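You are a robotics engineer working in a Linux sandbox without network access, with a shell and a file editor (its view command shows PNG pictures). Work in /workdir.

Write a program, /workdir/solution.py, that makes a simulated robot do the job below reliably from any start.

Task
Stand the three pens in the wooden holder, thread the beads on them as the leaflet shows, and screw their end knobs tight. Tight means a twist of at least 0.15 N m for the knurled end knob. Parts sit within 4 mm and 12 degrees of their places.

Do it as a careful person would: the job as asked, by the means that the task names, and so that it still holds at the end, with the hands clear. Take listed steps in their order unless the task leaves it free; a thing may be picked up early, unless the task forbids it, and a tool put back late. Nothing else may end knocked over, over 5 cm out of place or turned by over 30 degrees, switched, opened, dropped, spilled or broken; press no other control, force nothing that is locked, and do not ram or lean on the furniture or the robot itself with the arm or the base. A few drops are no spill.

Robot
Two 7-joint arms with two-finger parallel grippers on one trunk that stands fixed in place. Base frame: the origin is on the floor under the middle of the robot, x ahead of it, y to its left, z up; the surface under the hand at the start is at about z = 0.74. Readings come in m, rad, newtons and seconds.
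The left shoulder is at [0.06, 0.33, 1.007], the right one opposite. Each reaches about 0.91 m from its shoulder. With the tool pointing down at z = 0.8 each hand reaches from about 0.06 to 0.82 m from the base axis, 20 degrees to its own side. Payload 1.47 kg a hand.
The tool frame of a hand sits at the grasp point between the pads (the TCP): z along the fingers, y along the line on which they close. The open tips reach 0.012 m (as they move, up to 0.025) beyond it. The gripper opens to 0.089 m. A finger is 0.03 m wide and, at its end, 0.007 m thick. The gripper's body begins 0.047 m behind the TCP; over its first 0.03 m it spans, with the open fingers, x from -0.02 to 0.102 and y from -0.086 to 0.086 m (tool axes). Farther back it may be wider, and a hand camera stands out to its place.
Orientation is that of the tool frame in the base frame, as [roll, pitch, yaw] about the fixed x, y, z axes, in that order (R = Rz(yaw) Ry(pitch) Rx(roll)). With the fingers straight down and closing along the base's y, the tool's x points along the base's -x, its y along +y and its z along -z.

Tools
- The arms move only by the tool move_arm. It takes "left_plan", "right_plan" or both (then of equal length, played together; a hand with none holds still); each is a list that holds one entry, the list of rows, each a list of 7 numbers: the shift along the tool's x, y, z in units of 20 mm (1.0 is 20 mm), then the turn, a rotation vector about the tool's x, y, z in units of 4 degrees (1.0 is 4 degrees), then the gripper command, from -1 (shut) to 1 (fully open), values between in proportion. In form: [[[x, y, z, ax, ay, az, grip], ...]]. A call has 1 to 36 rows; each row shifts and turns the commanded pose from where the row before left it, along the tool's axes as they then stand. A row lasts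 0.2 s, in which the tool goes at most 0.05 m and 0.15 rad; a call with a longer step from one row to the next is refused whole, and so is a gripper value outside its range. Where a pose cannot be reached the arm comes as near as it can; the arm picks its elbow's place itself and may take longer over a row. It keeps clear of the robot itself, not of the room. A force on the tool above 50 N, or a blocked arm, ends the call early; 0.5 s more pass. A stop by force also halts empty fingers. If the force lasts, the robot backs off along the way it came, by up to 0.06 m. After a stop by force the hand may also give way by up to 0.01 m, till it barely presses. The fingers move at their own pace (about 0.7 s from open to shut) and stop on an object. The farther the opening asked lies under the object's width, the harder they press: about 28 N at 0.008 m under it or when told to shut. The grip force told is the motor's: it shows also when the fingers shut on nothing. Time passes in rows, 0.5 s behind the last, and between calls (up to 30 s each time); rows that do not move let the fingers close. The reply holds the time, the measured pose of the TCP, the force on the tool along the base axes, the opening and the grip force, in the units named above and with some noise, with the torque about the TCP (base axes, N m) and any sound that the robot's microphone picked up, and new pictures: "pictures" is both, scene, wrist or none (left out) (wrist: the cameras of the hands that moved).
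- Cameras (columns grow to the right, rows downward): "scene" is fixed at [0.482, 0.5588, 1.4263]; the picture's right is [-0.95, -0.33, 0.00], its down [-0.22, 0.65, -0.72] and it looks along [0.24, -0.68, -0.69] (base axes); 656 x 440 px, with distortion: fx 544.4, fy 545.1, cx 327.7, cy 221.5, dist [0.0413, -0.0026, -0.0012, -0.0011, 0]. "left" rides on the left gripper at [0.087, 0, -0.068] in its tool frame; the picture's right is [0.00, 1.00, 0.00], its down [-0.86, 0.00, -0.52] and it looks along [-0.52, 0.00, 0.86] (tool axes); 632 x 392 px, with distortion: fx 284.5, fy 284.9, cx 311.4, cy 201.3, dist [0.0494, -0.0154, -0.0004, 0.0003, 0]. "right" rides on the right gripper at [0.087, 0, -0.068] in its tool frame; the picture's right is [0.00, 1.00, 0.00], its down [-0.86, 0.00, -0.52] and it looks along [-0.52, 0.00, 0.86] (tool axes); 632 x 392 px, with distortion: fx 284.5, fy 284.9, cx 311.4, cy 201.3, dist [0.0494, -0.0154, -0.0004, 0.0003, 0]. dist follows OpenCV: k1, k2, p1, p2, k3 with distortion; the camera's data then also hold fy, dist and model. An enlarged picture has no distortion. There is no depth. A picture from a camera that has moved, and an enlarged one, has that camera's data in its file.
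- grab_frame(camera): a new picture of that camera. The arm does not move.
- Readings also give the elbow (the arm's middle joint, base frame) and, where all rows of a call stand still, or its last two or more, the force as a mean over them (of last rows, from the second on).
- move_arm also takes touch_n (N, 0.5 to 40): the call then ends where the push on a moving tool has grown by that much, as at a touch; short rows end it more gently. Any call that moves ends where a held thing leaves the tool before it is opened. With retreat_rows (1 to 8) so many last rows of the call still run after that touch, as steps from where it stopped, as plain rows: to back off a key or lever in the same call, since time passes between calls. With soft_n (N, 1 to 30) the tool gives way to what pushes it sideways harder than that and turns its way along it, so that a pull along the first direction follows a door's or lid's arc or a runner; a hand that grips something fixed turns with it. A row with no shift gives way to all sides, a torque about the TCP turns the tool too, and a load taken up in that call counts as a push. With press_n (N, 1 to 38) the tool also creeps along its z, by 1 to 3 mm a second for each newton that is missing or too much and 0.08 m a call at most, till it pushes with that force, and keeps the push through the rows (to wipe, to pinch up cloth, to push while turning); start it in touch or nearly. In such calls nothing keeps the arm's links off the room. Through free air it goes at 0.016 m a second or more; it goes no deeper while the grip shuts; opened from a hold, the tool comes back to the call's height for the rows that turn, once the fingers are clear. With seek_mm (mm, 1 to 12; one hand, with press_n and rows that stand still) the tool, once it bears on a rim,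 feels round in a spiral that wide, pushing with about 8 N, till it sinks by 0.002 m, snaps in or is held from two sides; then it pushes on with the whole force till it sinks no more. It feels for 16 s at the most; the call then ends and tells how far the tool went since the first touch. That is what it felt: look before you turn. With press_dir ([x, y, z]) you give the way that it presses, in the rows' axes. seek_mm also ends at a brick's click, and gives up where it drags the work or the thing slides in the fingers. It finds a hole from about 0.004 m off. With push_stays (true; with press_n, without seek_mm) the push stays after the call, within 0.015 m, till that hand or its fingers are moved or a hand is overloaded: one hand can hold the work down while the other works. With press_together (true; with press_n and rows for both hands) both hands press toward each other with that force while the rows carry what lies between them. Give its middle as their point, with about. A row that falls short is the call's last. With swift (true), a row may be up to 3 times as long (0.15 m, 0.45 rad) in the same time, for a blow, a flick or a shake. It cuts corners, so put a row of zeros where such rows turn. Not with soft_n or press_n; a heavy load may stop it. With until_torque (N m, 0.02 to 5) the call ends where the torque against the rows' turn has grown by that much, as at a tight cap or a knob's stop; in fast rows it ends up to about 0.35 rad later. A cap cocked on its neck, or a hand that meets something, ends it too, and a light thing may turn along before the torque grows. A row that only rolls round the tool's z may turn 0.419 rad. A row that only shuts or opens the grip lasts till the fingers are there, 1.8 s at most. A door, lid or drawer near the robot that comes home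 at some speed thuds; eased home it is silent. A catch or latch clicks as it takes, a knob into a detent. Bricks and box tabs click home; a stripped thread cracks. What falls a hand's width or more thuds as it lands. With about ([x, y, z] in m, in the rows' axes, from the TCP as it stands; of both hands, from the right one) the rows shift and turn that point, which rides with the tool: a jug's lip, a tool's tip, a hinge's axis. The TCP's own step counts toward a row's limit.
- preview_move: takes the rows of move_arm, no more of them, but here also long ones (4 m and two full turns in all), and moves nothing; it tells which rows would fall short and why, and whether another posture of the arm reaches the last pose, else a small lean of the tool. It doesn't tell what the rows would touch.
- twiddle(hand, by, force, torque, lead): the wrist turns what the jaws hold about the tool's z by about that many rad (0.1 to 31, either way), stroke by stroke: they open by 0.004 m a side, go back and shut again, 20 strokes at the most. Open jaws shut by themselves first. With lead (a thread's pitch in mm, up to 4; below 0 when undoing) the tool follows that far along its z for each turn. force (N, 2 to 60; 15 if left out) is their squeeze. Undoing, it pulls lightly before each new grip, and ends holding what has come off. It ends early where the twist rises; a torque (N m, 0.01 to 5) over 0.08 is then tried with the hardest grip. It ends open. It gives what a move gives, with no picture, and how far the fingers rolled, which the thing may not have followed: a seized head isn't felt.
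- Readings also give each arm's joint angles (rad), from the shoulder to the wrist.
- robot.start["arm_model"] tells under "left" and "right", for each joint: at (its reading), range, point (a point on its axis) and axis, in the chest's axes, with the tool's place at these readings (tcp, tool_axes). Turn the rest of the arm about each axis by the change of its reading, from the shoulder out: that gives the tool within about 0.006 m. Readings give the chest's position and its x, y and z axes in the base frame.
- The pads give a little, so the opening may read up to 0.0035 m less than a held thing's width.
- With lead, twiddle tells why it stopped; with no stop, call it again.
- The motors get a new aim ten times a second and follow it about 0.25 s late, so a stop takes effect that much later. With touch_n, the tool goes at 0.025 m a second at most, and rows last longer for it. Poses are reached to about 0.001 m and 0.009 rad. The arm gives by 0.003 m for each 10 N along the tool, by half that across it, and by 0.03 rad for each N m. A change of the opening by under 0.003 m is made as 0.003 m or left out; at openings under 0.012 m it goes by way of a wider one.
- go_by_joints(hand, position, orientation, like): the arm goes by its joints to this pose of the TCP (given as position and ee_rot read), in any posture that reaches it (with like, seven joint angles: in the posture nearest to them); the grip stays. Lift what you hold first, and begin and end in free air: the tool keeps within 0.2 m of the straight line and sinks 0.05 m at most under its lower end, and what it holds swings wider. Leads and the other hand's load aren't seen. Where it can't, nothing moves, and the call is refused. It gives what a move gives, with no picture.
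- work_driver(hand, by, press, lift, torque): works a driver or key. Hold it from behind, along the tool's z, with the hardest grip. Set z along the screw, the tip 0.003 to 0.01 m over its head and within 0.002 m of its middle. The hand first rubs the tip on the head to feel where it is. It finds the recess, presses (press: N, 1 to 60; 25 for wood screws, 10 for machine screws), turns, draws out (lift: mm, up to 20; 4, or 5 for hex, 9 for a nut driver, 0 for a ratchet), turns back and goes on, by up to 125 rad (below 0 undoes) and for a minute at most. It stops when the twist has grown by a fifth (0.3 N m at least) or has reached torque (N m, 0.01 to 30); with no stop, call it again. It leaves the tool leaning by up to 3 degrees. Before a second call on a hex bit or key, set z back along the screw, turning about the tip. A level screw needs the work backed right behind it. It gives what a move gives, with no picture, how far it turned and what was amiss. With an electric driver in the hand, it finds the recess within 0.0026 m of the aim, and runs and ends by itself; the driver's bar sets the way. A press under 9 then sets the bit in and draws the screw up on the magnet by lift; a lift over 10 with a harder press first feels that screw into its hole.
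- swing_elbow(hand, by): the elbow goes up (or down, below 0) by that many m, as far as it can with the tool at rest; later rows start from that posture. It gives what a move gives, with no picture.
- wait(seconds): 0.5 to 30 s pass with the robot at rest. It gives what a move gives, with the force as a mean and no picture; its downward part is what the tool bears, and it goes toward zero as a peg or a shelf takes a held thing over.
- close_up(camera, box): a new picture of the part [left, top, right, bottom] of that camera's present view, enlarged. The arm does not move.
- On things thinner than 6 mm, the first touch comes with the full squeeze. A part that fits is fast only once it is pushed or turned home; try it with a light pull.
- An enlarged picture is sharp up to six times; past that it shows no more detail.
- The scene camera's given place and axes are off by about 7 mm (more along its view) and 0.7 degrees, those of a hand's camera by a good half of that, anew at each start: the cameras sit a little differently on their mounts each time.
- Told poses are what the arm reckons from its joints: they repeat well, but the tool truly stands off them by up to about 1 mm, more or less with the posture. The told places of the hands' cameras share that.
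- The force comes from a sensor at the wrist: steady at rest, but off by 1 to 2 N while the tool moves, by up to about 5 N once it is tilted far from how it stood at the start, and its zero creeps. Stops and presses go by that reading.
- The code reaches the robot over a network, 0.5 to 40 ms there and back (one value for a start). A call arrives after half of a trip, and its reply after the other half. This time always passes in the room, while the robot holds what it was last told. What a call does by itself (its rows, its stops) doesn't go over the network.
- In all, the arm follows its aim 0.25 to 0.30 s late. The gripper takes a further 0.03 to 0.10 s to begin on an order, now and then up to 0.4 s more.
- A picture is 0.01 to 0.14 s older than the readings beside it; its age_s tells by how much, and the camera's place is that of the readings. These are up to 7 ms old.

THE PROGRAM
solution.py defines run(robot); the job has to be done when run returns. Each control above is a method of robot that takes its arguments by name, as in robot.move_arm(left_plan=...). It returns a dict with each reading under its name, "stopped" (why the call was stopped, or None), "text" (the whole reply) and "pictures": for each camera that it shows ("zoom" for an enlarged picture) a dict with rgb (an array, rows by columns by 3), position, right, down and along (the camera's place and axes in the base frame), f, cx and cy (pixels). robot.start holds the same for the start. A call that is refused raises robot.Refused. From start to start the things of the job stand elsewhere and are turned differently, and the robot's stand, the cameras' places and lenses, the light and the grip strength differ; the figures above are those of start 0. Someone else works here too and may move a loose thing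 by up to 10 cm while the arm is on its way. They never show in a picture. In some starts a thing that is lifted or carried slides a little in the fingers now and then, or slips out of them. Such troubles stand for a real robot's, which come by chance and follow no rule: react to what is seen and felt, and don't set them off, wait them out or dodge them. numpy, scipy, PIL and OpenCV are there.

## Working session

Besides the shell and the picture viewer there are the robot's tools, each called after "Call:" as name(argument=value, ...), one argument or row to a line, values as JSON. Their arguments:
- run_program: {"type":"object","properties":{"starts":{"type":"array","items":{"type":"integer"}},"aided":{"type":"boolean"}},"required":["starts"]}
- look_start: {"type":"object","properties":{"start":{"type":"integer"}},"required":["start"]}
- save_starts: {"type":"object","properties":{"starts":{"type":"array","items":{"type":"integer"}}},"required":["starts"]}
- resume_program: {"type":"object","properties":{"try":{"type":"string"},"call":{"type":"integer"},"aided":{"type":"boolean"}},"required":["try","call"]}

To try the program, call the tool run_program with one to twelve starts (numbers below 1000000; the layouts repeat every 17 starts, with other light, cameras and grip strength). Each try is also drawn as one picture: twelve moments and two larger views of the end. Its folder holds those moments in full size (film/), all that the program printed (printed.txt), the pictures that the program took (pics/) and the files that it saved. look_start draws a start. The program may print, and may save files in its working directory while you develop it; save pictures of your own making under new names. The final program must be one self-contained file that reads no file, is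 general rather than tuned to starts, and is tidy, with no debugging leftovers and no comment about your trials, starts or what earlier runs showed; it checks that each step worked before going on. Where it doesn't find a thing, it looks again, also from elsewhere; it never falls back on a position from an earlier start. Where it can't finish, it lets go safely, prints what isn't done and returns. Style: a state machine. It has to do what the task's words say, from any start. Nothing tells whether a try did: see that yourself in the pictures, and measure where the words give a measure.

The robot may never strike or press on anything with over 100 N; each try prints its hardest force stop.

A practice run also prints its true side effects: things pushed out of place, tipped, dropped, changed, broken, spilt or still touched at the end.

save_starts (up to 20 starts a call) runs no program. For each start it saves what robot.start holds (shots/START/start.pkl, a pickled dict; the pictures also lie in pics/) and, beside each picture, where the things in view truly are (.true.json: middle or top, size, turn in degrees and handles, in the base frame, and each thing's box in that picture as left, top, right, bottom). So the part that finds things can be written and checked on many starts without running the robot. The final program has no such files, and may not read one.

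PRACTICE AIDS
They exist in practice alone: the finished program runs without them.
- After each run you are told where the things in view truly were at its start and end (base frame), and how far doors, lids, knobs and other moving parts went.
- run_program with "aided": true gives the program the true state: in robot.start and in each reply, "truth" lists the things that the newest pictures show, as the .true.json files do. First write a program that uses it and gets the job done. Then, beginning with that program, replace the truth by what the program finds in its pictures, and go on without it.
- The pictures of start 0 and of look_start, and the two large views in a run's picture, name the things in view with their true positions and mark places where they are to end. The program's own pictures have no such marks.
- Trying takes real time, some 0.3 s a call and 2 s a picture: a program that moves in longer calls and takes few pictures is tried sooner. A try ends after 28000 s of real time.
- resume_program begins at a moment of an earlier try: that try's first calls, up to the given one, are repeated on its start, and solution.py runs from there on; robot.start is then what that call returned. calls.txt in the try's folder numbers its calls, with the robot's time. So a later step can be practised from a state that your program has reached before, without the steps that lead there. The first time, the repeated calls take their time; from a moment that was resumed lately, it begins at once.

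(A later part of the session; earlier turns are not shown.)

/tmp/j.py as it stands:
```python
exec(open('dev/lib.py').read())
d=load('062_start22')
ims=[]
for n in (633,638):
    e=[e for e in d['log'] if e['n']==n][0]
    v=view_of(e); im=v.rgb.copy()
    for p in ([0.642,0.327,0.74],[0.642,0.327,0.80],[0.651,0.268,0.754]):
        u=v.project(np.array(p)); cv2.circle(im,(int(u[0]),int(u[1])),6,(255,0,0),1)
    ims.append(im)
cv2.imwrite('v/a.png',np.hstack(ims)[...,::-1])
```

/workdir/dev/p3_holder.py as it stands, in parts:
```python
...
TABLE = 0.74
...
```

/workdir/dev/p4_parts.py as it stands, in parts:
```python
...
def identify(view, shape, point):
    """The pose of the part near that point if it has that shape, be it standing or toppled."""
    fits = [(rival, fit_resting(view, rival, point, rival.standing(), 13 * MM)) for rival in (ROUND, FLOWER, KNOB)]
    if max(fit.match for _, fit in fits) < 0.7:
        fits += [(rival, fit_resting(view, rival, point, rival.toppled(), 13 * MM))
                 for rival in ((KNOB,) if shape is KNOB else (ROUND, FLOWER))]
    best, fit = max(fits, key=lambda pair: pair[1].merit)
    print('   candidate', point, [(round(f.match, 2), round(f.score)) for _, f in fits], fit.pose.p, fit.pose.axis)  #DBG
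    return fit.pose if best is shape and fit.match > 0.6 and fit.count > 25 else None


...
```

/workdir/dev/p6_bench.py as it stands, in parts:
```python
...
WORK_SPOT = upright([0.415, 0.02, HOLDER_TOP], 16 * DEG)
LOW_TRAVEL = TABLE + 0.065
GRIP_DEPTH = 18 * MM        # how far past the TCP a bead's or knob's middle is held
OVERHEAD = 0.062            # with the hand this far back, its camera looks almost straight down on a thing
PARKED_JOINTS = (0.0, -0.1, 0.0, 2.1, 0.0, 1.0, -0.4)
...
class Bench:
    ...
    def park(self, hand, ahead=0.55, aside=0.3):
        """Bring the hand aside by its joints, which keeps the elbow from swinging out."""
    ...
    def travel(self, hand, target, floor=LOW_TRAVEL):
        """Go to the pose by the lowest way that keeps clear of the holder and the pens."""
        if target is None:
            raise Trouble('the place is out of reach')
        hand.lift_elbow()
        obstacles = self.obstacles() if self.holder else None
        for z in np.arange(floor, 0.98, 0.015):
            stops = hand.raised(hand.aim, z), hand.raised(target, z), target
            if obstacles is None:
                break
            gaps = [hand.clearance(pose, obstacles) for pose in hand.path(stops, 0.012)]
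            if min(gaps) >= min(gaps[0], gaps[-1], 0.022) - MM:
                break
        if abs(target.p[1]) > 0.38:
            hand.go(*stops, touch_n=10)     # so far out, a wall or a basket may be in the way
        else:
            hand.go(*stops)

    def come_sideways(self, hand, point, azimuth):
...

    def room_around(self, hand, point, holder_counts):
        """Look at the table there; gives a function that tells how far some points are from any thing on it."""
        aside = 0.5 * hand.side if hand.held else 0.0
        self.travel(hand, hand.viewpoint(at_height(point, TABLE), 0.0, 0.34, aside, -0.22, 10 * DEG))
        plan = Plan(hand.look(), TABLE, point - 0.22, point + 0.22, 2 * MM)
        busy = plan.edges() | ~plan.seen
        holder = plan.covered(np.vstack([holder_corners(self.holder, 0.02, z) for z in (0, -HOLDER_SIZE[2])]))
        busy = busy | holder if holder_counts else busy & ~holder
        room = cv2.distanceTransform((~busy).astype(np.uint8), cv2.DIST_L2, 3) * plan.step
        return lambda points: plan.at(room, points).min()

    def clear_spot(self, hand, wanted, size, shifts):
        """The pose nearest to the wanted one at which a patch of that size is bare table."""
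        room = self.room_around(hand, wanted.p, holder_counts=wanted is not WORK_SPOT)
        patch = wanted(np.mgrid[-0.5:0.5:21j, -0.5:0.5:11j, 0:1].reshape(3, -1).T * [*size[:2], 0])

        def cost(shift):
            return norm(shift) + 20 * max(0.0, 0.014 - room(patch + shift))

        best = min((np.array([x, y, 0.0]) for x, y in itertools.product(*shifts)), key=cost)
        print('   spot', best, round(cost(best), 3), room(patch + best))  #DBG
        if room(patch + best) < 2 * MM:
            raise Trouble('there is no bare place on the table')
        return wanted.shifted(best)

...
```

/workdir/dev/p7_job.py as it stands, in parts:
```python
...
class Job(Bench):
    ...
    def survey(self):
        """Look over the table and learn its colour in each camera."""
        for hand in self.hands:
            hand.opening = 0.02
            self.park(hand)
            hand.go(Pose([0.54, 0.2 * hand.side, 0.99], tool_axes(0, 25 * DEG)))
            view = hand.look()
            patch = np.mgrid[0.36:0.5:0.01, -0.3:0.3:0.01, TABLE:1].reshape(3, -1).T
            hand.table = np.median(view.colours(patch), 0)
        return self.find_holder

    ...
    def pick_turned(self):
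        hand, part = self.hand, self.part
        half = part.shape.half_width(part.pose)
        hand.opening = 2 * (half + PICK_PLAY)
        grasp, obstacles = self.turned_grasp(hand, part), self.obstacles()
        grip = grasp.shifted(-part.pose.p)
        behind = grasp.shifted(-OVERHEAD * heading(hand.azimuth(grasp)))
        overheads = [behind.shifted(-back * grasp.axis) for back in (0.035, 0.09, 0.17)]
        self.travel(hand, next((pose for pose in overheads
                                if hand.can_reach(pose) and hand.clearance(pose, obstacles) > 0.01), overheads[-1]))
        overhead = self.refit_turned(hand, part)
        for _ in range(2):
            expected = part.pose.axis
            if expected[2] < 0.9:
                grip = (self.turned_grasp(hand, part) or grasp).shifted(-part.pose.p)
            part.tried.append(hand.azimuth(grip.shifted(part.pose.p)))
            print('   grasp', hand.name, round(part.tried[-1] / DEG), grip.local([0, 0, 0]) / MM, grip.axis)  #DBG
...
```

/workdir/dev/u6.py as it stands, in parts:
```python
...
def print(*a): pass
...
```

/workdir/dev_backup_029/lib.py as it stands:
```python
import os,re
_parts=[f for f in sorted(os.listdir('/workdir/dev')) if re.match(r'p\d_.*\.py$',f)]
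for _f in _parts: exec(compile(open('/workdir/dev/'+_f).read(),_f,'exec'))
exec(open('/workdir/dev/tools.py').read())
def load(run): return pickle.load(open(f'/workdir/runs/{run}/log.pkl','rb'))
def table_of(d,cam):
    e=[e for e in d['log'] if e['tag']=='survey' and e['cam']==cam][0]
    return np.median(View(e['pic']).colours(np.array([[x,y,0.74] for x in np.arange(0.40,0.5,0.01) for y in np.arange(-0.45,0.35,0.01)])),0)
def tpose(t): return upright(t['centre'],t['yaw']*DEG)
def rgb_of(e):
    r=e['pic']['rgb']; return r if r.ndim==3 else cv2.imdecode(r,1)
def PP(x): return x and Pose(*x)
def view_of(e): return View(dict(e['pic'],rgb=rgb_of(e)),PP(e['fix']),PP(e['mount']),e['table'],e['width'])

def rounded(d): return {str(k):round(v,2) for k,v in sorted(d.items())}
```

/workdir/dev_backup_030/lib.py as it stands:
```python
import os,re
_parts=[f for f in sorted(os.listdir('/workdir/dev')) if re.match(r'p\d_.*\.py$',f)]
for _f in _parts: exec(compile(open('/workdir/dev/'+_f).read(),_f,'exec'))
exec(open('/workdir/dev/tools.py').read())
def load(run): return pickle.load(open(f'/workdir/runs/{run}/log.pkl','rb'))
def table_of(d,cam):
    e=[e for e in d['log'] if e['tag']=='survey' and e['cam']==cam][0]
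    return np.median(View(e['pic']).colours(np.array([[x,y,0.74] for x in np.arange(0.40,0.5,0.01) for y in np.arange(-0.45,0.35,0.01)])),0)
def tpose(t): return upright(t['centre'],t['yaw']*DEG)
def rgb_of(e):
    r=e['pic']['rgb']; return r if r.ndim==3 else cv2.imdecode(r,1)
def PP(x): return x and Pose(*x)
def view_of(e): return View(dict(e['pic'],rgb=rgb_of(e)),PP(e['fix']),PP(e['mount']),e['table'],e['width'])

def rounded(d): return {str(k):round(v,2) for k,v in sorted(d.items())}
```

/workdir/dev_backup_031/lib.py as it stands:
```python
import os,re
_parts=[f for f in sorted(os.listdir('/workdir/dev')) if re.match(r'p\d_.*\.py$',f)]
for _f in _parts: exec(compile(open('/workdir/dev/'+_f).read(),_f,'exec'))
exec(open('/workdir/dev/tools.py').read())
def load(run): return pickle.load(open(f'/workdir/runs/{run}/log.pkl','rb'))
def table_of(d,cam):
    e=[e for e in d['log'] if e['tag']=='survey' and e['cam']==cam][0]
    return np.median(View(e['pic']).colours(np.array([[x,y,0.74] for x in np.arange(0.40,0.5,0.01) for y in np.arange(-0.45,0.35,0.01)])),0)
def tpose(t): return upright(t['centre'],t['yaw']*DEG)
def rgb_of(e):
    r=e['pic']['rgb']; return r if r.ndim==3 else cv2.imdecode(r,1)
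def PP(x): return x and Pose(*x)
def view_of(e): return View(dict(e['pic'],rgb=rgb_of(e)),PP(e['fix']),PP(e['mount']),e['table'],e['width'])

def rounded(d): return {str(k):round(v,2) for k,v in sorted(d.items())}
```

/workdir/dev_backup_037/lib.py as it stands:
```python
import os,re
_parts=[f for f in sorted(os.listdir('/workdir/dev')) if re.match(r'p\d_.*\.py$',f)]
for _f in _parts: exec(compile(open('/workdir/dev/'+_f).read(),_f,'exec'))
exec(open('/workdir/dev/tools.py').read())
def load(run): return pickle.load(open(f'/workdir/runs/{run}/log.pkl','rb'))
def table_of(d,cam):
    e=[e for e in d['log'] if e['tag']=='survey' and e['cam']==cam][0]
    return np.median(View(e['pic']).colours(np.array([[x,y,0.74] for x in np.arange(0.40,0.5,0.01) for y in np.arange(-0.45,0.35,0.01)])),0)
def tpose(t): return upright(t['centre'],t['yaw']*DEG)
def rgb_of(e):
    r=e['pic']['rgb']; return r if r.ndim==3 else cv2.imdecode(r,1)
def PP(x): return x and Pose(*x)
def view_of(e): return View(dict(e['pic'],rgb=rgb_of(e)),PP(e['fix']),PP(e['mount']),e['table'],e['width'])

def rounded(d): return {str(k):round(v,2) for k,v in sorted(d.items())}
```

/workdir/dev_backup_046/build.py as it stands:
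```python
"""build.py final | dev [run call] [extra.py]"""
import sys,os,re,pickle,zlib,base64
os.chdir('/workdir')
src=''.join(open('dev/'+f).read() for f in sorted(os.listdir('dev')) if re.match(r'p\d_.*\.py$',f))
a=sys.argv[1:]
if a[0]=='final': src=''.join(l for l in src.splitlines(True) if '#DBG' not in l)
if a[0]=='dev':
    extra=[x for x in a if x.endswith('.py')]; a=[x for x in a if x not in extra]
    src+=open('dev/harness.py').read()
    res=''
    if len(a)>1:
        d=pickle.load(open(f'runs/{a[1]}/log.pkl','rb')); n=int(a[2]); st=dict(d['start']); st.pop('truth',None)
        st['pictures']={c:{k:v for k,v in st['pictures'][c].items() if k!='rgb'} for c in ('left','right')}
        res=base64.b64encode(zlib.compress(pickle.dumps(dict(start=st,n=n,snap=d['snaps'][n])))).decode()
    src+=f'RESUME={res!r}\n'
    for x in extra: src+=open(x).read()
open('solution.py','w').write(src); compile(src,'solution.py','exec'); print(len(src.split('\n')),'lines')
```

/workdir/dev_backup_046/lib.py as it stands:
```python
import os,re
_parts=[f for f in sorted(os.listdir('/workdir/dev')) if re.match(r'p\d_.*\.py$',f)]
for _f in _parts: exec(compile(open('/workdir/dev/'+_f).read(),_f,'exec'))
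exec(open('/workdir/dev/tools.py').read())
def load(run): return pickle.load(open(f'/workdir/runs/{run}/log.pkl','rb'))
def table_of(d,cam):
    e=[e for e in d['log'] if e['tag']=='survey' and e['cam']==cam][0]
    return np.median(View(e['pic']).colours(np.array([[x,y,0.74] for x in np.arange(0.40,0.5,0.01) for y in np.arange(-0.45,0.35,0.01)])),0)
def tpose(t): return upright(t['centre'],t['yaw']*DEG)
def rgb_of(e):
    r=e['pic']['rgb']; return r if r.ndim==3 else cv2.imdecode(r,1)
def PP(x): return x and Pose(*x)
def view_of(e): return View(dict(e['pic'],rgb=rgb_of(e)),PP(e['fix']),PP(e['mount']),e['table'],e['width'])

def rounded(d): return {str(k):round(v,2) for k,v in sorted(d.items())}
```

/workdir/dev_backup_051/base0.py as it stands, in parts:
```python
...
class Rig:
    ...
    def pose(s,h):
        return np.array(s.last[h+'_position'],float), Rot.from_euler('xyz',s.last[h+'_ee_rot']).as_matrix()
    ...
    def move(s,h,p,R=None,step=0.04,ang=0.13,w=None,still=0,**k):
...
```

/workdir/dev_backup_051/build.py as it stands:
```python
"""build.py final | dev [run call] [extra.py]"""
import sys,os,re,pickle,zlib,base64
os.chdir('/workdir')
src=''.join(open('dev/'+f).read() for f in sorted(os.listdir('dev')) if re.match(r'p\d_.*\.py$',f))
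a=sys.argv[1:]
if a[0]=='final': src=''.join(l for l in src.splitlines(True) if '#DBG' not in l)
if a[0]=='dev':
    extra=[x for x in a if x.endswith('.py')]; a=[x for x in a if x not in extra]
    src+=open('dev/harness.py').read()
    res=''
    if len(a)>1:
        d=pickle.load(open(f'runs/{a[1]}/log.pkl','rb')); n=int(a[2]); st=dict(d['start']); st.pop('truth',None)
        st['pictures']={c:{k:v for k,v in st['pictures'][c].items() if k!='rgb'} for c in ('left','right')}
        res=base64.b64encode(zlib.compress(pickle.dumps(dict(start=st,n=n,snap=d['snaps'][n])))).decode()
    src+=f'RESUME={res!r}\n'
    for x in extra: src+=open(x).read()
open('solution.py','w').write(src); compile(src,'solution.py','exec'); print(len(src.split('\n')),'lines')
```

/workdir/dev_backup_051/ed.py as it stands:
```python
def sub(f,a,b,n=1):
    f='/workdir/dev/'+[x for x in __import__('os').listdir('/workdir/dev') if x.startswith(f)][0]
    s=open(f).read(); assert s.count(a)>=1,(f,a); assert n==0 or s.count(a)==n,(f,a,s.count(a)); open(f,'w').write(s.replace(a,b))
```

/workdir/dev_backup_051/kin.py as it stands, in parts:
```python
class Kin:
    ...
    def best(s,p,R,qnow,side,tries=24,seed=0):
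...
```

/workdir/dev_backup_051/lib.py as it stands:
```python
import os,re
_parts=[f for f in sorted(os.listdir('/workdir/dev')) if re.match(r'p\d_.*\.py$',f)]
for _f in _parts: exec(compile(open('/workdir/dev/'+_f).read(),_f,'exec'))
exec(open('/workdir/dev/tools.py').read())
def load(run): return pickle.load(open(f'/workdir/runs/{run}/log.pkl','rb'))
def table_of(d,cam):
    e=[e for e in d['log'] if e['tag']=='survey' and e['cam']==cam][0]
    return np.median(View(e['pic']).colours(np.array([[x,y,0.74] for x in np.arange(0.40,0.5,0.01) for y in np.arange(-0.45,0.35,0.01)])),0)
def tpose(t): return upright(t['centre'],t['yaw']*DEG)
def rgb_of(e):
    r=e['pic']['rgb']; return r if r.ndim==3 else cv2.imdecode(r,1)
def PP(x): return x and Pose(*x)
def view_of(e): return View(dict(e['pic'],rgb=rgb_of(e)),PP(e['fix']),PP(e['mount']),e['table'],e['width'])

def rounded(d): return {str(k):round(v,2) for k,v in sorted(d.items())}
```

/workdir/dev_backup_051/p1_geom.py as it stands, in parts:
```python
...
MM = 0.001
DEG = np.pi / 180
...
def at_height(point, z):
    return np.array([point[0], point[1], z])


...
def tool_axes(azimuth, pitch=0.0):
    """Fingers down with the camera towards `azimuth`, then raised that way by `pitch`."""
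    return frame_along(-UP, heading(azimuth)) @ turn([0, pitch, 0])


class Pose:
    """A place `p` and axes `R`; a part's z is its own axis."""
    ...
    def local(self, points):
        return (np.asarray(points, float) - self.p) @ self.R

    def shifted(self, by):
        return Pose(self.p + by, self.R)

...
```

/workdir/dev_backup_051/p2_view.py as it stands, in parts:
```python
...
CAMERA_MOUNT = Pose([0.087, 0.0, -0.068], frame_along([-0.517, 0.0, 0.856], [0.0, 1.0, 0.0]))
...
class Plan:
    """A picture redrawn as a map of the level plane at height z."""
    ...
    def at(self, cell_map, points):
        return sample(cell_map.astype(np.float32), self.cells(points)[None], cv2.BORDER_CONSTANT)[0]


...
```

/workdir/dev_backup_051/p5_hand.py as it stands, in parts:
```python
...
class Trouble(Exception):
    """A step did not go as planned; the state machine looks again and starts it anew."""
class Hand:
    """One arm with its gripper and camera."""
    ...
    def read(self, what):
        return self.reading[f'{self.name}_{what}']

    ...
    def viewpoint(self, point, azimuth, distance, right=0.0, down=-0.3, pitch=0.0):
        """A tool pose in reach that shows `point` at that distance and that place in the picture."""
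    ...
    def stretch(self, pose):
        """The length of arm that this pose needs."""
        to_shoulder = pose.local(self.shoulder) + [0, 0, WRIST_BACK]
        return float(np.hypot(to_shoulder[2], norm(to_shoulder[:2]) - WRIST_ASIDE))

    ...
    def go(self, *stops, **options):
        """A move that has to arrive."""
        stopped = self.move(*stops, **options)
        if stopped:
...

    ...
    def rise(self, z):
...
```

```bash
cd /workdir && sed -i 's/ims.append(im)/ims.append(cv2.resize(im,(632,392)))/' /tmp/j.py && python /tmp/j.py
```

```text
(no output)
```

View /workdir/v/a.png

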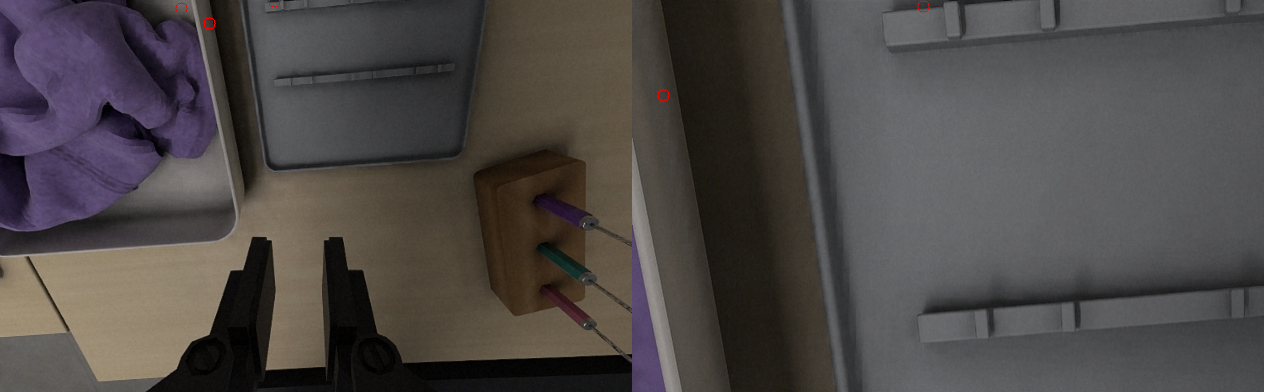

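View /workdir/v/b.png

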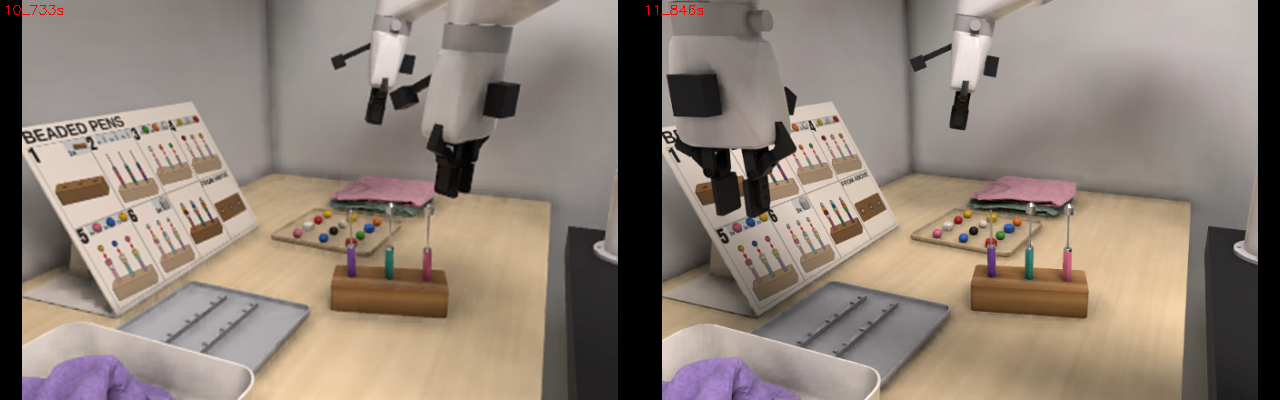

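```bash
cd /workdir && cat dev/ed.py && cat > /tmp/e.py <<'E'
exec(open('dev/ed.py').read())
sub('p4', """    return fit.pose if best is shape and fit.match > 0.6 and fit.count > 25 else None
""", """    in_sight = fit.count / sum(len(points) for _, points, _ in best(fit.pose.local(view.eye)))
    return fit.pose if best is shape and fit.match * np.sqrt(in_sight) > 0.6 else None
""")
sub('p6', """LOW_TRAVEL = TABLE + 0.065
""", """LOW_TRAVEL = TABLE + 0.065
FAR_OUT = 0.3               # further to the side, a basket or a wall may stand beside the trays
""")
sub('p6', """        if abs(target.p[1]) > 0.38:
            hand.go(*stops, touch_n=10)     # so far out, a wall or a basket may be in the way
        else:
            hand.go(*stops)
""", """        if abs(target.p[1]) < FAR_OUT + np.clip(target.p[2] - 0.85, 0, 0.08):
            hand.go(*stops)
        elif hand.move(*stops, touch_n=10):
            hand.rise(hand.aim.p[2] + 0.04)
            raise Trouble(f'something is in the way of the {hand.name} hand')
""")
sub('p6', """    def room_around(self, hand, point, holder_counts):
        \"\"\"Look at the table there; gives a function that tells how far some points are from any thing on it.\"\"\"
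        aside = 0.5 * hand.side if hand.held else 0.0
        self.travel(hand, hand.viewpoint(at_height(point, TABLE), 0.0, 0.34, aside, -0.22, 10 * DEG))
""", """    def room_around(self, hand, point, holder_counts, distance=0.34):
        \"\"\"Look at the table there; gives a function that tells how far some points are from any thing on it.\"\"\"
        aside = 0.5 * hand.side if hand.held else 0.0
        self.travel(hand, hand.viewpoint(at_height(point, TABLE), 0.0, distance, aside, -0.22, 10 * DEG))
""")
sub('p6', """        room = self.room_around(hand, wanted.p, holder_counts=wanted is not WORK_SPOT)
""", """        room = self.room_around(hand, wanted.p, wanted is not WORK_SPOT, min(0.21 + 0.82 * max(size), 0.34))
""")
sub('p7', """        overheads = [behind.shifted(-back * grasp.axis) for back in (0.035, 0.09, 0.17)]
""", """        backs = (0.09, 0.17) if self.troubles and abs(behind.p[1]) > FAR_OUT else (0.035, 0.09, 0.17)
        overheads = [behind.shifted(-back * grasp.axis) for back in backs]
""")
sub('p7', """        for hand in self.hands:
            try:
                self.park(hand)
                self.park(hand, 0.63, 0.2)
            except Trouble as trouble:
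""", """        for hand, (ahead, aside) in itertools.product(self.hands, ((0.55, 0.3), (0.63, 0.2))):
            try:
                self.park(hand, ahead, aside)
            except Trouble as trouble:
""")
E
python /tmp/e.py && grep -n "def identify" -A14 dev/p4_parts.py; cat dev/x4a.py dev/x4.py
```

```text
def sub(f,a,b,n=1):
    f='/workdir/dev/'+[x for x in __import__('os').listdir('/workdir/dev') if x.startswith(f)][0]
    s=open(f).read(); assert s.count(a)>=1,(f,a); assert n==0 or s.count(a)==n,(f,a,s.count(a)); open(f,'w').write(s.replace(a,b))
160:def identify(view, shape, point):
161-    """The pose of the part near that point if it has that shape, be it standing or toppled."""
162-    fits = [(rival, fit_resting(view, rival, point, rival.standing(), 13 * MM)) for rival in (ROUND, FLOWER, KNOB)]
163-    if max(fit.match for _, fit in fits) < 0.7:
164-        fits += [(rival, fit_resting(view, rival, point, rival.toppled(), 13 * MM))
165-                 for rival in ((KNOB,) if shape is KNOB else (ROUND, FLOWER))]
166-    best, fit = max(fits, key=lambda pair: pair[1].merit)
167-    print('   candidate', point, [(round(f.match, 2), round(f.score)) for _, f in fits], fit.pose.p, fit.pose.axis)  #DBG
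168-    in_sight = fit.count / sum(len(points) for _, points, _ in best(fit.pose.local(view.eye)))
169-    return fit.pose if best is shape and fit.match * np.sqrt(in_sight) > 0.6 else None
170-
171-
172-# ------------------------------------------------------------------ pens
173-# A pen's pose is its tip, with z towards the rod and two corners of the barrel along y.
174-

SEED=5;DROP_BEADS=1;DROP_PENS=1

DEV_TROUBLES=200; DEV_CLOCK=6000
_dropped=set(); _rng=np.random.default_rng(SEED)
def _drop(self,hand,part,goal,low):
    _dropped.add(part.name); f=_rng.uniform(0.0,0.85)
    z=_rng.uniform(*low) if f<0.6 else 0.93
    self.travel(hand,Pose(at_height((1-f)*hand.aim.p+f*goal,z),hand.aim.R))
    print('   DROP at',hand.pose.p); hand.grip(0.04); hand.grip(0); raise Trouble('test drop')
_bring=Job.bring_over_rod
def _drop_bring(self,hand,part):
    if part.name not in _dropped and DROP_BEADS: _drop(self,hand,part,self.on_axis(part,0),(0.80,0.90))
    return _bring(self,hand,part)
Job.bring_over_rod=_drop_bring
_stand=Job.stand_pen
def _drop_stand(self):
    if self.part.name not in _dropped and DROP_PENS: _drop(self,self.hand,self.part,self.beside_hole(self.part)[0],(0.81,0.87))
    return _stand(self)
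Job.stand_pen=_drop_stand
_give=Job.give_up; _skipped=[]
def _skip(self):
    print('Not done: SKIP',self.part.name); _skipped.append(self.part.name); _give(self)
    for p in self.parts:
        if p.hole==self.part.hole: p.done=True
    return self.next_part
Job.give_up=_skip
_look=Bench.lookouts
Bench.lookouts=lambda s,p: itertools.islice(_look(s,p),10)
_p2=_print
def _print(*a):
    if a[0].startswith('All three') and _skipped: _p2('test ended, skipped',_skipped)
    elif 'test drop' not in a[0]: _p2(*a)
```

```bash
cd /workdir && cat > /tmp/j.py <<'E'
exec(open('dev/lib.py').read())
np.set_printoptions(precision=3, suppress=True, linewidth=200)
d=load('062_start22')
e=[e for e in d['log'] if e['n']==633][0]
v=view_of(e)
for side in (1,-1):
  for dist in (0.25,0.34):
    point=np.array([0.37,0.02+0.16*side,TABLE]); axes=tool_axes(0,10*DEG)
    pose=Pose(point-axes@CAMERA_MOUNT(np.array([0.5*side,-0.22,1.0])*dist),axes)
    v.pose=pose*CAMERA_MOUNT; v.tool=pose; v.opening=0.02
    plan=Plan(v,TABLE,point-0.22,point+0.22,2*MM)
    room=cv2.distanceTransform(plan.seen.astype(np.uint8),cv2.DIST_L2,3)*plan.step
    print(side,dist,pose.p)
    print(np.array([[plan.at(room,(point+[x,y*side,0])[None])[0] for y in np.arange(-30,81,20)*MM] for x in np.arange(-20,61,20)*MM]))
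E
python /tmp/j.py
```

```text
1 0.25 [0.335 0.305 0.911]
[[0.113 0.112 0.095 0.087 0.078 0.07 ]
 [0.094 0.094 0.094 0.094 0.096 0.089]
 [0.074 0.074 0.074 0.074 0.076 0.076]
 [0.055 0.055 0.055 0.055 0.057 0.057]
 [0.036 0.036 0.036 0.036 0.038 0.038]]
1 0.34 [0.349 0.35  1.002]
[[0.145 0.147 0.137 0.129 0.121 0.112]
 [0.126 0.128 0.128 0.128 0.128 0.128]
 [0.107 0.109 0.109 0.109 0.109 0.109]
 [0.088 0.09  0.09  0.09  0.09  0.09 ]
 [0.069 0.071 0.071 0.071 0.071 0.071]]
-1 0.25 [ 0.335 -0.265  0.911]
[[0.111 0.112 0.095 0.087 0.078 0.07 ]
 [0.094 0.094 0.094 0.094 0.096 0.089]
 [0.074 0.074 0.074 0.074 0.076 0.076]
 [0.055 0.055 0.055 0.055 0.057 0.057]
 [0.036 0.036 0.036 0.036 0.038 0.038]]
-1 0.34 [ 0.349 -0.31   1.002]
[[0.147 0.147 0.137 0.129 0.121 0.112]
 [0.128 0.128 0.128 0.128 0.128 0.128]
 [0.109 0.109 0.109 0.109 0.109 0.109]
 [0.09  0.09  0.09  0.09  0.09  0.09 ]
 [0.07  0.071 0.071 0.071 0.071 0.071]]
```

```bash
cd /workdir && sed -i 's/SEED=5/SEED=11/' dev/x4a.py && python dev/build.py dev dev/x4a.py dev/x4.py
```

```text
2263 lines
```

Call:
run_program(
  starts=[22,9],
  aided=true,
)

```text
start 22: the program ran to its end; ended at 1080 s after 811 calls; force stops 0; side effects: beading pink round on the floor; picture: runs/063_start22/film.png
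truly, at the start (base frame, m): wooden pen holder middle [0.643, -0.013, 0.761], turned 80.0 degrees; pink bead pen middle [0.64, 0.197, 0.758], turned 0.0 degrees; white round bead middle [0.602, -0.255, 0.752], turned -93.0 degrees; red flower bead middle [0.547, -0.16, 0.752], turned -93.0 degrees; yellow round bead middle [0.659, -0.304, 0.752], turned -93.0 degrees; teal bead pen middle [0.64, 0.141, 0.758], turned 0.0 degrees; orange round bead middle [0.539, -0.297, 0.752], turned -93.0 degrees; white flower bead middle [0.664, -0.213, 0.752], turned -93.0 degrees; blue round bead middle [0.607, -0.163, 0.752], turned -93.0 degrees; purple bead pen middle [0.64, 0.253, 0.758], turned 0.0 degrees; green round bead middle [0.544, -0.205, 0.752], turned -93.0 degrees; yellow flower bead middle [0.599, -0.301, 0.752], turned -93.0 degrees; pink round bead middle [0.667, -0.166, 0.752], turned -93.0 degrees; knurled end knob middle [0.538, 0.253, 0.752], turned 90.0 degrees; knurled end knob middle [0.538, 0.197, 0.752], turned 90.0 degrees; knurled end knob middle [0.538, 0.141, 0.752], turned 90.0 degrees
truly, at the end (base frame, m): wooden pen holder middle [0.415, 0.02, 0.761], turned 16.0 degrees; pink bead pen middle [0.362, 0.004, 0.816], turned -104.0 degrees; white round bead middle [0.362, 0.004, 0.84], turned -47.0 degrees; red flower bead middle [0.362, 0.004, 0.856], turned 179.0 degrees; teal bead pen middle [0.416, 0.021, 0.816], turned 76.0 degrees; orange round bead middle [0.416, 0.021, 0.84], turned -161.0 degrees; white flower bead middle [0.37, -0.199, 0.751], turned -176.0 degrees; blue round bead middle [0.606, -0.164, 0.752], turned -94.0 degrees; purple bead pen middle [0.469, 0.036, 0.816], turned 76.0 degrees; green round bead middle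 [0.47, 0.037, 0.84], turned 60.0 degrees; yellow flower bead middle [0.469, 0.037, 0.856], turned -146.0 degrees; knurled end knob middle [0.539, 0.255, 0.752], turned 90.0 degrees; knurled end knob middle [0.538, 0.199, 0.752], turned 90.0 degrees; knurled end knob middle [0.538, 0.144, 0.752], turned 90.0 degrees; black round bead middle [0.604, -0.209, 0.752], turned -93.0 degrees; grey pen tray middle [0.619, 0.199, 0.748], turned -90.0 degrees
Trouble: the purple pen is not in the fingers. [174 pick_pen purple pen t=243]
Trouble: the purple pen is not in the fingers. [186 pick_pen purple pen t=256]
Trouble: the purple pen is not in the fingers. [200 pick_pen purple pen t=276]
Trouble: the fingers met something beside the green round bead. [364 pick_turned green round bead t=480]
Trouble: the place is out of reach. [465 lay_down white flower bead t=606]
Trouble: the place is out of reach. [467 lay_down white flower bead t=608]
Trouble: the place is out of reach. [469 lay_down white flower bead t=610]
Trouble: the place is out of reach. [471 lay_down white flower bead t=612]
Trouble: the place is out of reach. [473 lay_down white flower bead t=614]
Trouble: the place is out of reach. [477 lay_down white flower bead t=622]
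Trouble: the place is out of reach. [479 lay_down white flower bead t=624]
Trouble: the place is out of reach. [481 lay_down white flower bead t=626]
Trouble: the place is out of reach. [483 lay_down white flower bead t=628]
Not done: SKIP white flower bead [483 give_up white flower bead t=628]
Trouble: the yellow round bead is nowhere in sight and in reach. [548 find_part yellow round bead t=714]
Trouble: the yellow round bead is nowhere in sight and in reach. [586 find_part yellow round bead t=768]
Trouble: the yellow round bead is nowhere in sight and in reach. [624 find_part yellow round bead t=821]
Not done: SKIP yellow round bead [658 give_up yellow round bead t=866]
Trouble: the pink round bead is nowhere in sight and in reach. [679 find_part pink round bead t=892]
Trouble: the pink round bead is nowhere in sight and in reach. [721 find_part pink round bead t=950]
Trouble: the pink round bead is nowhere in sight and in reach. [763 find_part pink round bead t=1011]
Not done: SKIP pink round bead [803 give_up pink round bead t=1068]
test ended, skipped ['white flower bead', 'yellow round bead', 'pink round bead']

start 9: the program ran to its end; ended at 964 s after 728 calls; force stops 0; side effects: none; picture: runs/063_start9/film.png
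truly, at the start (base frame, m): wooden pen holder middle [0.666, 0.025, 0.761], turned 62.0 degrees; pink bead pen middle [0.653, 0.237, 0.758], turned -1.0 degrees; white round bead middle [0.668, -0.226, 0.752], turned -90.0 degrees; red flower bead middle [0.608, -0.134, 0.752], turned -90.0 degrees; yellow round bead middle [0.728, -0.272, 0.752], turned -90.0 degrees; teal bead pen middle [0.652, 0.181, 0.758], turned -1.0 degrees; orange round bead middle [0.608, -0.272, 0.752], turned -90.0 degrees; white flower bead middle [0.728, -0.18, 0.752], turned -90.0 degrees; blue round bead middle [0.668, -0.134, 0.752], turned -90.0 degrees; purple bead pen middle [0.654, 0.293, 0.758], turned -1.0 degrees; green round bead middle [0.608, -0.18, 0.752], turned -90.0 degrees; yellow flower bead middle [0.668, -0.272, 0.752], turned -90.0 degrees; pink round bead middle [0.728, -0.134, 0.752], turned -90.0 degrees; knurled end knob middle [0.552, 0.295, 0.752], turned 89.0 degrees; knurled end knob middle [0.551, 0.239, 0.752], turned 89.0 degrees; knurled end knob middle [0.55, 0.183, 0.752], turned 89.0 degrees
truly, at the end (base frame, m): wooden pen holder middle [0.413, 0.021, 0.761], turned 16.0 degrees; pink bead pen middle [0.36, 0.005, 0.816], turned 16.0 degrees; white round bead middle [0.361, 0.005, 0.84], turned -47.0 degrees; red flower bead middle [0.36, 0.004, 0.856], turned -37.0 degrees; yellow round bead middle [0.369, -0.2, 0.749], turned 70.0 degrees; teal bead pen middle [0.415, 0.021, 0.816], turned 136.0 degrees; orange round bead middle [0.346, -0.184, 0.749], turned 176.0 degrees; white flower bead middle [0.728, -0.18, 0.752], turned -90.0 degrees; blue round bead middle [0.668, -0.133, 0.752], turned -90.0 degrees; purple bead pen middle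 [0.467, 0.037, 0.816], turned -105.0 degrees; green round bead middle [0.467, 0.038, 0.84], turned -124.0 degrees; yellow flower bead middle [0.469, 0.038, 0.856], turned -74.0 degrees; pink round bead middle [0.468, 0.038, 0.872], turned -92.0 degrees; knurled end knob middle [0.37, 0.2, 0.748], turned -90.0 degrees; knurled end knob middle [0.555, 0.233, 0.752], turned 89.0 degrees; knurled end knob middle [0.554, 0.177, 0.752], turned 89.0 degrees
l pen. [201 pick_pen teal pen t=287]
Trouble: the place is out of reach. [376 lay_down orange round bead t=504]
Trouble: the place is out of reach. [378 lay_down orange round bead t=506]
Trouble: the place is out of reach. [380 lay_down orange round bead t=508]
Trouble: the place is out of reach. [382 lay_down orange round bead t=510]
Trouble: the place is out of reach. [384 lay_down orange round bead t=511]
Trouble: the place is out of reach. [388 lay_down orange round bead t=519]
Trouble: the place is out of reach. [390 lay_down orange round bead t=520]
Trouble: the place is out of reach. [392 lay_down orange round bead t=522]
Trouble: the place is out of reach. [394 lay_down orange round bead t=524]
Not done: SKIP orange round bead [394 give_up orange round bead t=524]
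Trouble: the holder is not where it was. [473 thread_bead red flower bead t=625]
Trouble: the place is out of reach. [568 lay_down yellow round bead t=748]
Trouble: the place is out of reach. [570 lay_down yellow round bead t=750]
Trouble: the place is out of reach. [572 lay_down yellow round bead t=752]
Trouble: the place is out of reach. [574 lay_down yellow round bead t=753]
Trouble: the place is out of reach. [576 lay_down yellow round bead t=755]
Trouble: the place is out of reach. [580 lay_down yellow round bead t=762]
Trouble: the place is out of reach. [582 lay_down yellow round bead t=764]
Trouble: the place is out of reach. [584 lay_down yellow round bead t=766]
Trouble: the place is out of reach. [586 lay_down yellow round bead t=768]
Not done: SKIP yellow round bead [586 give_up yellow round bead t=768]
Trouble: the place is out of reach. [698 lay_down knob of the purple pen t=922]
Trouble: the place is out of reach. [700 lay_down knob of the purple pen t=926]
Trouble: the place is out of reach. [702 lay_down knob of the purple pen t=928]
Trouble: the place is out of reach. [704 lay_down knob of the purple pen t=930]
Trouble: the place is out of reach. [706 lay_down knob of the purple pen t=932]
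Trouble: the place is out of reach. [710 lay_down knob of the purple pen t=937]
Trouble: the place is out of reach. [712 lay_down knob of the purple pen t=939]
Trouble: the place is out of reach. [714 lay_down knob of the purple pen t=941]
Trouble: the place is out of reach. [716 lay_down knob of the purple pen t=942]
Not done: SKIP knob of the purple pen [716 give_up knob of the purple pen t=942]
test ended, skipped ['orange round bead', 'yellow round bead', 'knob of the purple pen']
```

```bash
cd /workdir && cat > /tmp/e.py <<'E'
exec(open('dev/ed.py').read())
sub('p6', """        aside = 0.5 * hand.side if hand.held else 0.0
        self.travel(hand, hand.viewpoint(at_height(point, TABLE), 0.0, distance, aside, -0.22, 10 * DEG))
""", """        aside = 0.5 * hand.side if hand.held else 0.0
        pitch = np.interp(distance, (0.26, 0.34), (0, 10)) * DEG
        self.travel(hand, hand.viewpoint(at_height(point, TABLE), 0.0, distance, aside, -0.22, pitch))
""")
E
python /tmp/e.py; cat > /tmp/j.py <<'E'
exec(open('dev/lib.py').read())
np.set_printoptions(precision=3, suppress=True, linewidth=200)
d=load('063_start22')
e=[e for e in d['log'] if e['tag']=='survey'][0]
v=view_of(e)
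class R: start=d['start']
for name in ('left','right'):
  h=Hand(R,name); side=h.side
  for hy in (-0.08,-0.05,0.02,0.09,0.12):
    point=np.array([0.37,hy+0.16*side,TABLE])
    pose=h.viewpoint(point,0.0,0.21+0.82*0.05,0.5*side,-0.22,0.0)
    v.pose=pose*CAMERA_MOUNT; v.tool=pose; v.opening=0.02
    plan=Plan(v,TABLE,point-0.22,point+0.22,2*MM)
    room=cv2.distanceTransform(plan.seen.astype(np.uint8),cv2.DIST_L2,3)*plan.step
    print(name,hy,pose.p,round(h.stretch(pose),3), np.array([plan.at(room,(point+[x,y*side,0])[None])[0] for y in (-0.03,0,0.08) for x in (-0.02,0.0,0.06)]))
for e in d['log']:
    for t in e['truth'] or []:
        if t['name']=='yellow round bead' and e['n']>484: print(e['n'],e['tag'],t['centre'])
E
python /tmp/j.py | awk '!s[$3$4$5$6]++' | head -30; grep -n "DROP" runs/063_start22/dbg.txt; sed -n '/== 548/,/== 586/p' runs/063_start22/dbg.txt | cut -c1-170 | head -20
```

```text
left -0.08 [0.365 0.206 0.915] 0.298 [0.111 0.092 0.034 0.109 0.092 0.034 0.078 0.094 0.036]
left -0.05 [0.365 0.235 0.915] 0.289 [0.111 0.092 0.034 0.109 0.092 0.034 0.078 0.094 0.036]
left 0.02 [0.365 0.305 0.915] 0.278 [0.111 0.092 0.034 0.109 0.092 0.034 0.078 0.094 0.036]
left 0.09 [0.365 0.376 0.915] 0.28 [0.111 0.092 0.034 0.109 0.092 0.034 0.078 0.094 0.036]
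left 0.12 [0.365 0.406 0.915] 0.285 [0.111 0.092 0.034 0.109 0.092 0.034 0.078 0.094 0.036]
right -0.08 [ 0.365 -0.365  0.915] 0.279 [0.106 0.092 0.034 0.109 0.092 0.034 0.078 0.094 0.036]
right -0.05 [ 0.365 -0.336  0.915] 0.277 [0.106 0.092 0.034 0.109 0.092 0.034 0.078 0.094 0.036]
right 0.02 [ 0.365 -0.266  0.915] 0.283 [0.106 0.092 0.034 0.109 0.092 0.034 0.078 0.094 0.036]
right 0.09 [ 0.365 -0.196  0.915] 0.301 [0.106 0.092 0.034 0.109 0.092 0.034 0.078 0.094 0.036]
right 0.12 [ 0.365 -0.166  0.915] 0.312 [0.106 0.092 0.034 0.109 0.092 0.034 0.078 0.094 0.036]
491 find_part/see_turned/candidates [0.658, -0.305, 0.752]
550 find_part/see_turned/candidates [0.159, 0.041, 0.054]
26:   DROP at [0.608 0.189 0.84 ]
47:   DROP at [0.559 0.136 0.811]
70:   DROP at [0.619 0.239 0.866]
131:   DROP at [ 0.586 -0.239  0.812]
157:   DROP at [ 0.44  -0.042  0.93 ]
182:   DROP at [ 0.504 -0.078  0.837]
216:   DROP at [ 0.466 -0.089  0.866]
241:   DROP at [ 0.605 -0.159  0.814]
288:   DROP at [ 0.512 -0.075  0.929]
314:   DROP at [ 0.489 -0.128  0.852]
359:   DROP at [ 0.529 -0.026  0.929]
== 548 find_part yellow round bead t=714
   swing right [ 0.2  0.  -0.   2.  -0.   0.9  0.1] [ 0.1 -0.1 -0.1  2.1  0.1  1.  -0.4] [0.095, -0.331, 1.3032] [ 0.   0.  -0.1]
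   swing left [ 0.3  0.  -0.1  2.  -0.   0.9  0.1] [ 0.2 -0.1 -0.2  2.1  0.1  1.  -0.4] [0.095, 0.3321, 1.3031] [ 0.1 -0.2  0.1]
   swing right [ 0.1 -0.2 -0.   2.2 -0.   1.   0.1] [ 0.1 -0.1 -0.1  2.1  0.1  0.9 -0.4] [0.0937, -0.3308, 1.303] [ 0.1  0.  -0.2]
   swing left [ 0.2 -0.2 -0.1  2.2 -0.   1.   0.1] [ 0.2 -0.1 -0.2  2.1  0.1  1.  -0.4] [0.0961, 0.3319, 1.3031] [0.3 0.3 0.3]
   swing right [ 0.3 -0.5  0.2  2.4  0.1  1.1  0.2] [ 0.1 -0.1 -0.   2.1  0.1  1.  -0.4] [0.0961, -0.33, 1.3031] [ 0.2 -1.1 -0.2]
   swing left [ 0.4 -0.5  0.2  2.5  0.1  1.1  0.2] [ 0.  -0.1 -0.   2.1  0.1  1.  -0.4] [0.0939, 0.329, 1.3031] [-0.5 -0.3 -0.3]
   swing right [ 0.4  0.4  0.1  1.6 -0.2  0.9  0.4] [ 0.  -0.1 -0.   2.1  0.1  1.  -0.4] [0.0949, -0.3291, 1.3031] [0.2 1.2 0.1]
Trouble: the yellow round bead is nowhere in sight and in reach.
== 582 recover yellow round bead t=761
   swing left [ 0.4  0.4  0.2  1.6 -0.2  0.9  0.4] [ 0.  -0.1  0.   2.1  0.1  1.  -0.4] [0.0949, 0.3278, 1.3032] [ 0.7 -0.7  0.5]
== 586 find_part yellow round bead t=768
```

```bash
cd /workdir && python dev/build.py dev dev/x4a.py dev/x4.py
```

```text
2264 lines
```

Call:
run_program(
  starts=[9],
  aided=true,
)

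```text
start 9: the program ran to its end; ended at 1669 s after 1093 calls; force stops 0; side effects: none; picture: runs/064_start9/film.png
truly, at the start (base frame, m): wooden pen holder middle [0.666, 0.025, 0.761], turned 62.0 degrees; pink bead pen middle [0.653, 0.237, 0.758], turned -1.0 degrees; white round bead middle [0.668, -0.226, 0.752], turned -90.0 degrees; red flower bead middle [0.608, -0.134, 0.752], turned -90.0 degrees; yellow round bead middle [0.728, -0.272, 0.752], turned -90.0 degrees; teal bead pen middle [0.652, 0.181, 0.758], turned -1.0 degrees; orange round bead middle [0.608, -0.272, 0.752], turned -90.0 degrees; white flower bead middle [0.728, -0.18, 0.752], turned -90.0 degrees; blue round bead middle [0.668, -0.134, 0.752], turned -90.0 degrees; purple bead pen middle [0.654, 0.293, 0.758], turned -1.0 degrees; green round bead middle [0.608, -0.18, 0.752], turned -90.0 degrees; yellow flower bead middle [0.668, -0.272, 0.752], turned -90.0 degrees; pink round bead middle [0.728, -0.134, 0.752], turned -90.0 degrees; knurled end knob middle [0.552, 0.295, 0.752], turned 89.0 degrees; knurled end knob middle [0.551, 0.239, 0.752], turned 89.0 degrees; knurled end knob middle [0.55, 0.183, 0.752], turned 89.0 degrees
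truly, at the end (base frame, m): wooden pen holder middle [0.415, 0.02, 0.761], turned 16.0 degrees; pink bead pen middle [0.362, 0.004, 0.816], turned -105.0 degrees; white round bead middle [0.362, 0.003, 0.84], turned 37.0 degrees; red flower bead middle [0.361, 0.003, 0.856], turned -176.0 degrees; yellow round bead middle [0.361, 0.002, 0.872], turned 132.0 degrees; teal bead pen middle [0.416, 0.021, 0.816], turned -104.0 degrees; orange round bead middle [0.417, 0.021, 0.84], turned 94.0 degrees; white flower bead middle [0.418, 0.022, 0.856], turned 70.0 degrees; purple bead pen middle [0.469, 0.035, 0.816], turned -104.0 degrees; green round bead middle [0.47, 0.035, 0.84], turned -95.0 degrees; yellow flower bead middle [0.547, -0.311, 0.751], turned -77.0 degrees; pink round bead middle [0.728, -0.134, 0.752], turned -90.0 degrees; knurled end knob middle [0.554, 0.296, 0.752], turned 89.0 degrees; knurled end knob middle [0.361, 0.002, 0.888], turned -102.0 degrees; knurled end knob middle [0.553, 0.184, 0.752], turned 89.0 degrees; blue flower bead middle [0.608, -0.226, 0.752], turned -90.0 degrees
]
Trouble: the fingers met something beside the purple pen. [207 pick_pen purple pen t=301]
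Trouble: the fingers met something beside the yellow flower bead. [528 pick_turned yellow flower bead t=736]
Trouble: something is in the way of the right hand. [539 pick_turned yellow flower bead t=763]
Trouble: the fingers met something beside the yellow flower bead. [550 pick_turned yellow flower bead t=787]
Trouble: something is in the way of the right hand. [563 pick_turned yellow flower bead t=808]
Trouble: something is in the way of the right hand. [574 pick_turned yellow flower bead t=833]
Trouble: right arm: the pose is out of reach. [585 pick_turned yellow flower bead t=856]
Trouble: right arm: the pose is out of reach. [590 recover yellow flower bead t=870]
Trouble: something is in the way of the right hand. [599 pick_turned yellow flower bead t=881]
Trouble: something is in the way of the right hand. [610 pick_turned yellow flower bead t=905]
Trouble: the fingers met something beside the yellow flower bead. [621 pick_turned yellow flower bead t=929]
Trouble: the fingers met something beside the yellow flower bead. [634 pick_turned yellow flower bead t=950]
Trouble: something is in the way of the right hand. [647 pick_turned yellow flower bead t=972]
Trouble: something is in the way of the right hand. [658 pick_turned yellow flower bead t=996]
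Trouble: something is in the way of the right hand. [669 pick_turned yellow flower bead t=1020]
Trouble: the fingers met something beside the yellow flower bead. [680 pick_turned yellow flower bead t=1042]
Trouble: the fingers met something beside the yellow flower bead. [693 pick_turned yellow flower bead t=1063]
Trouble: the fingers met something beside the yellow flower bead. [706 pick_turned yellow flower bead t=1087]
Trouble: something is in the way of the right hand. [719 pick_turned yellow flower bead t=1111]
Not done: SKIP yellow flower bead [723 give_up yellow flower bead t=1126]
Trouble: the blue round bead is nowhere in sight and in reach. [785 find_part blue round bead t=1202]
Trouble: the blue round bead is nowhere in sight and in reach. [829 find_part blue round bead t=1261]
Trouble: the blue round bead is nowhere in sight and in reach. [873 find_part blue round bead t=1320]
Not done: SKIP blue round bead [913 give_up blue round bead t=1372]
Trouble: the knob of the pink pen is not where it was. [935 pick_turned knob of the pink pen t=1396]
test ended, skipped ['yellow flower bead', 'blue round bead']
```

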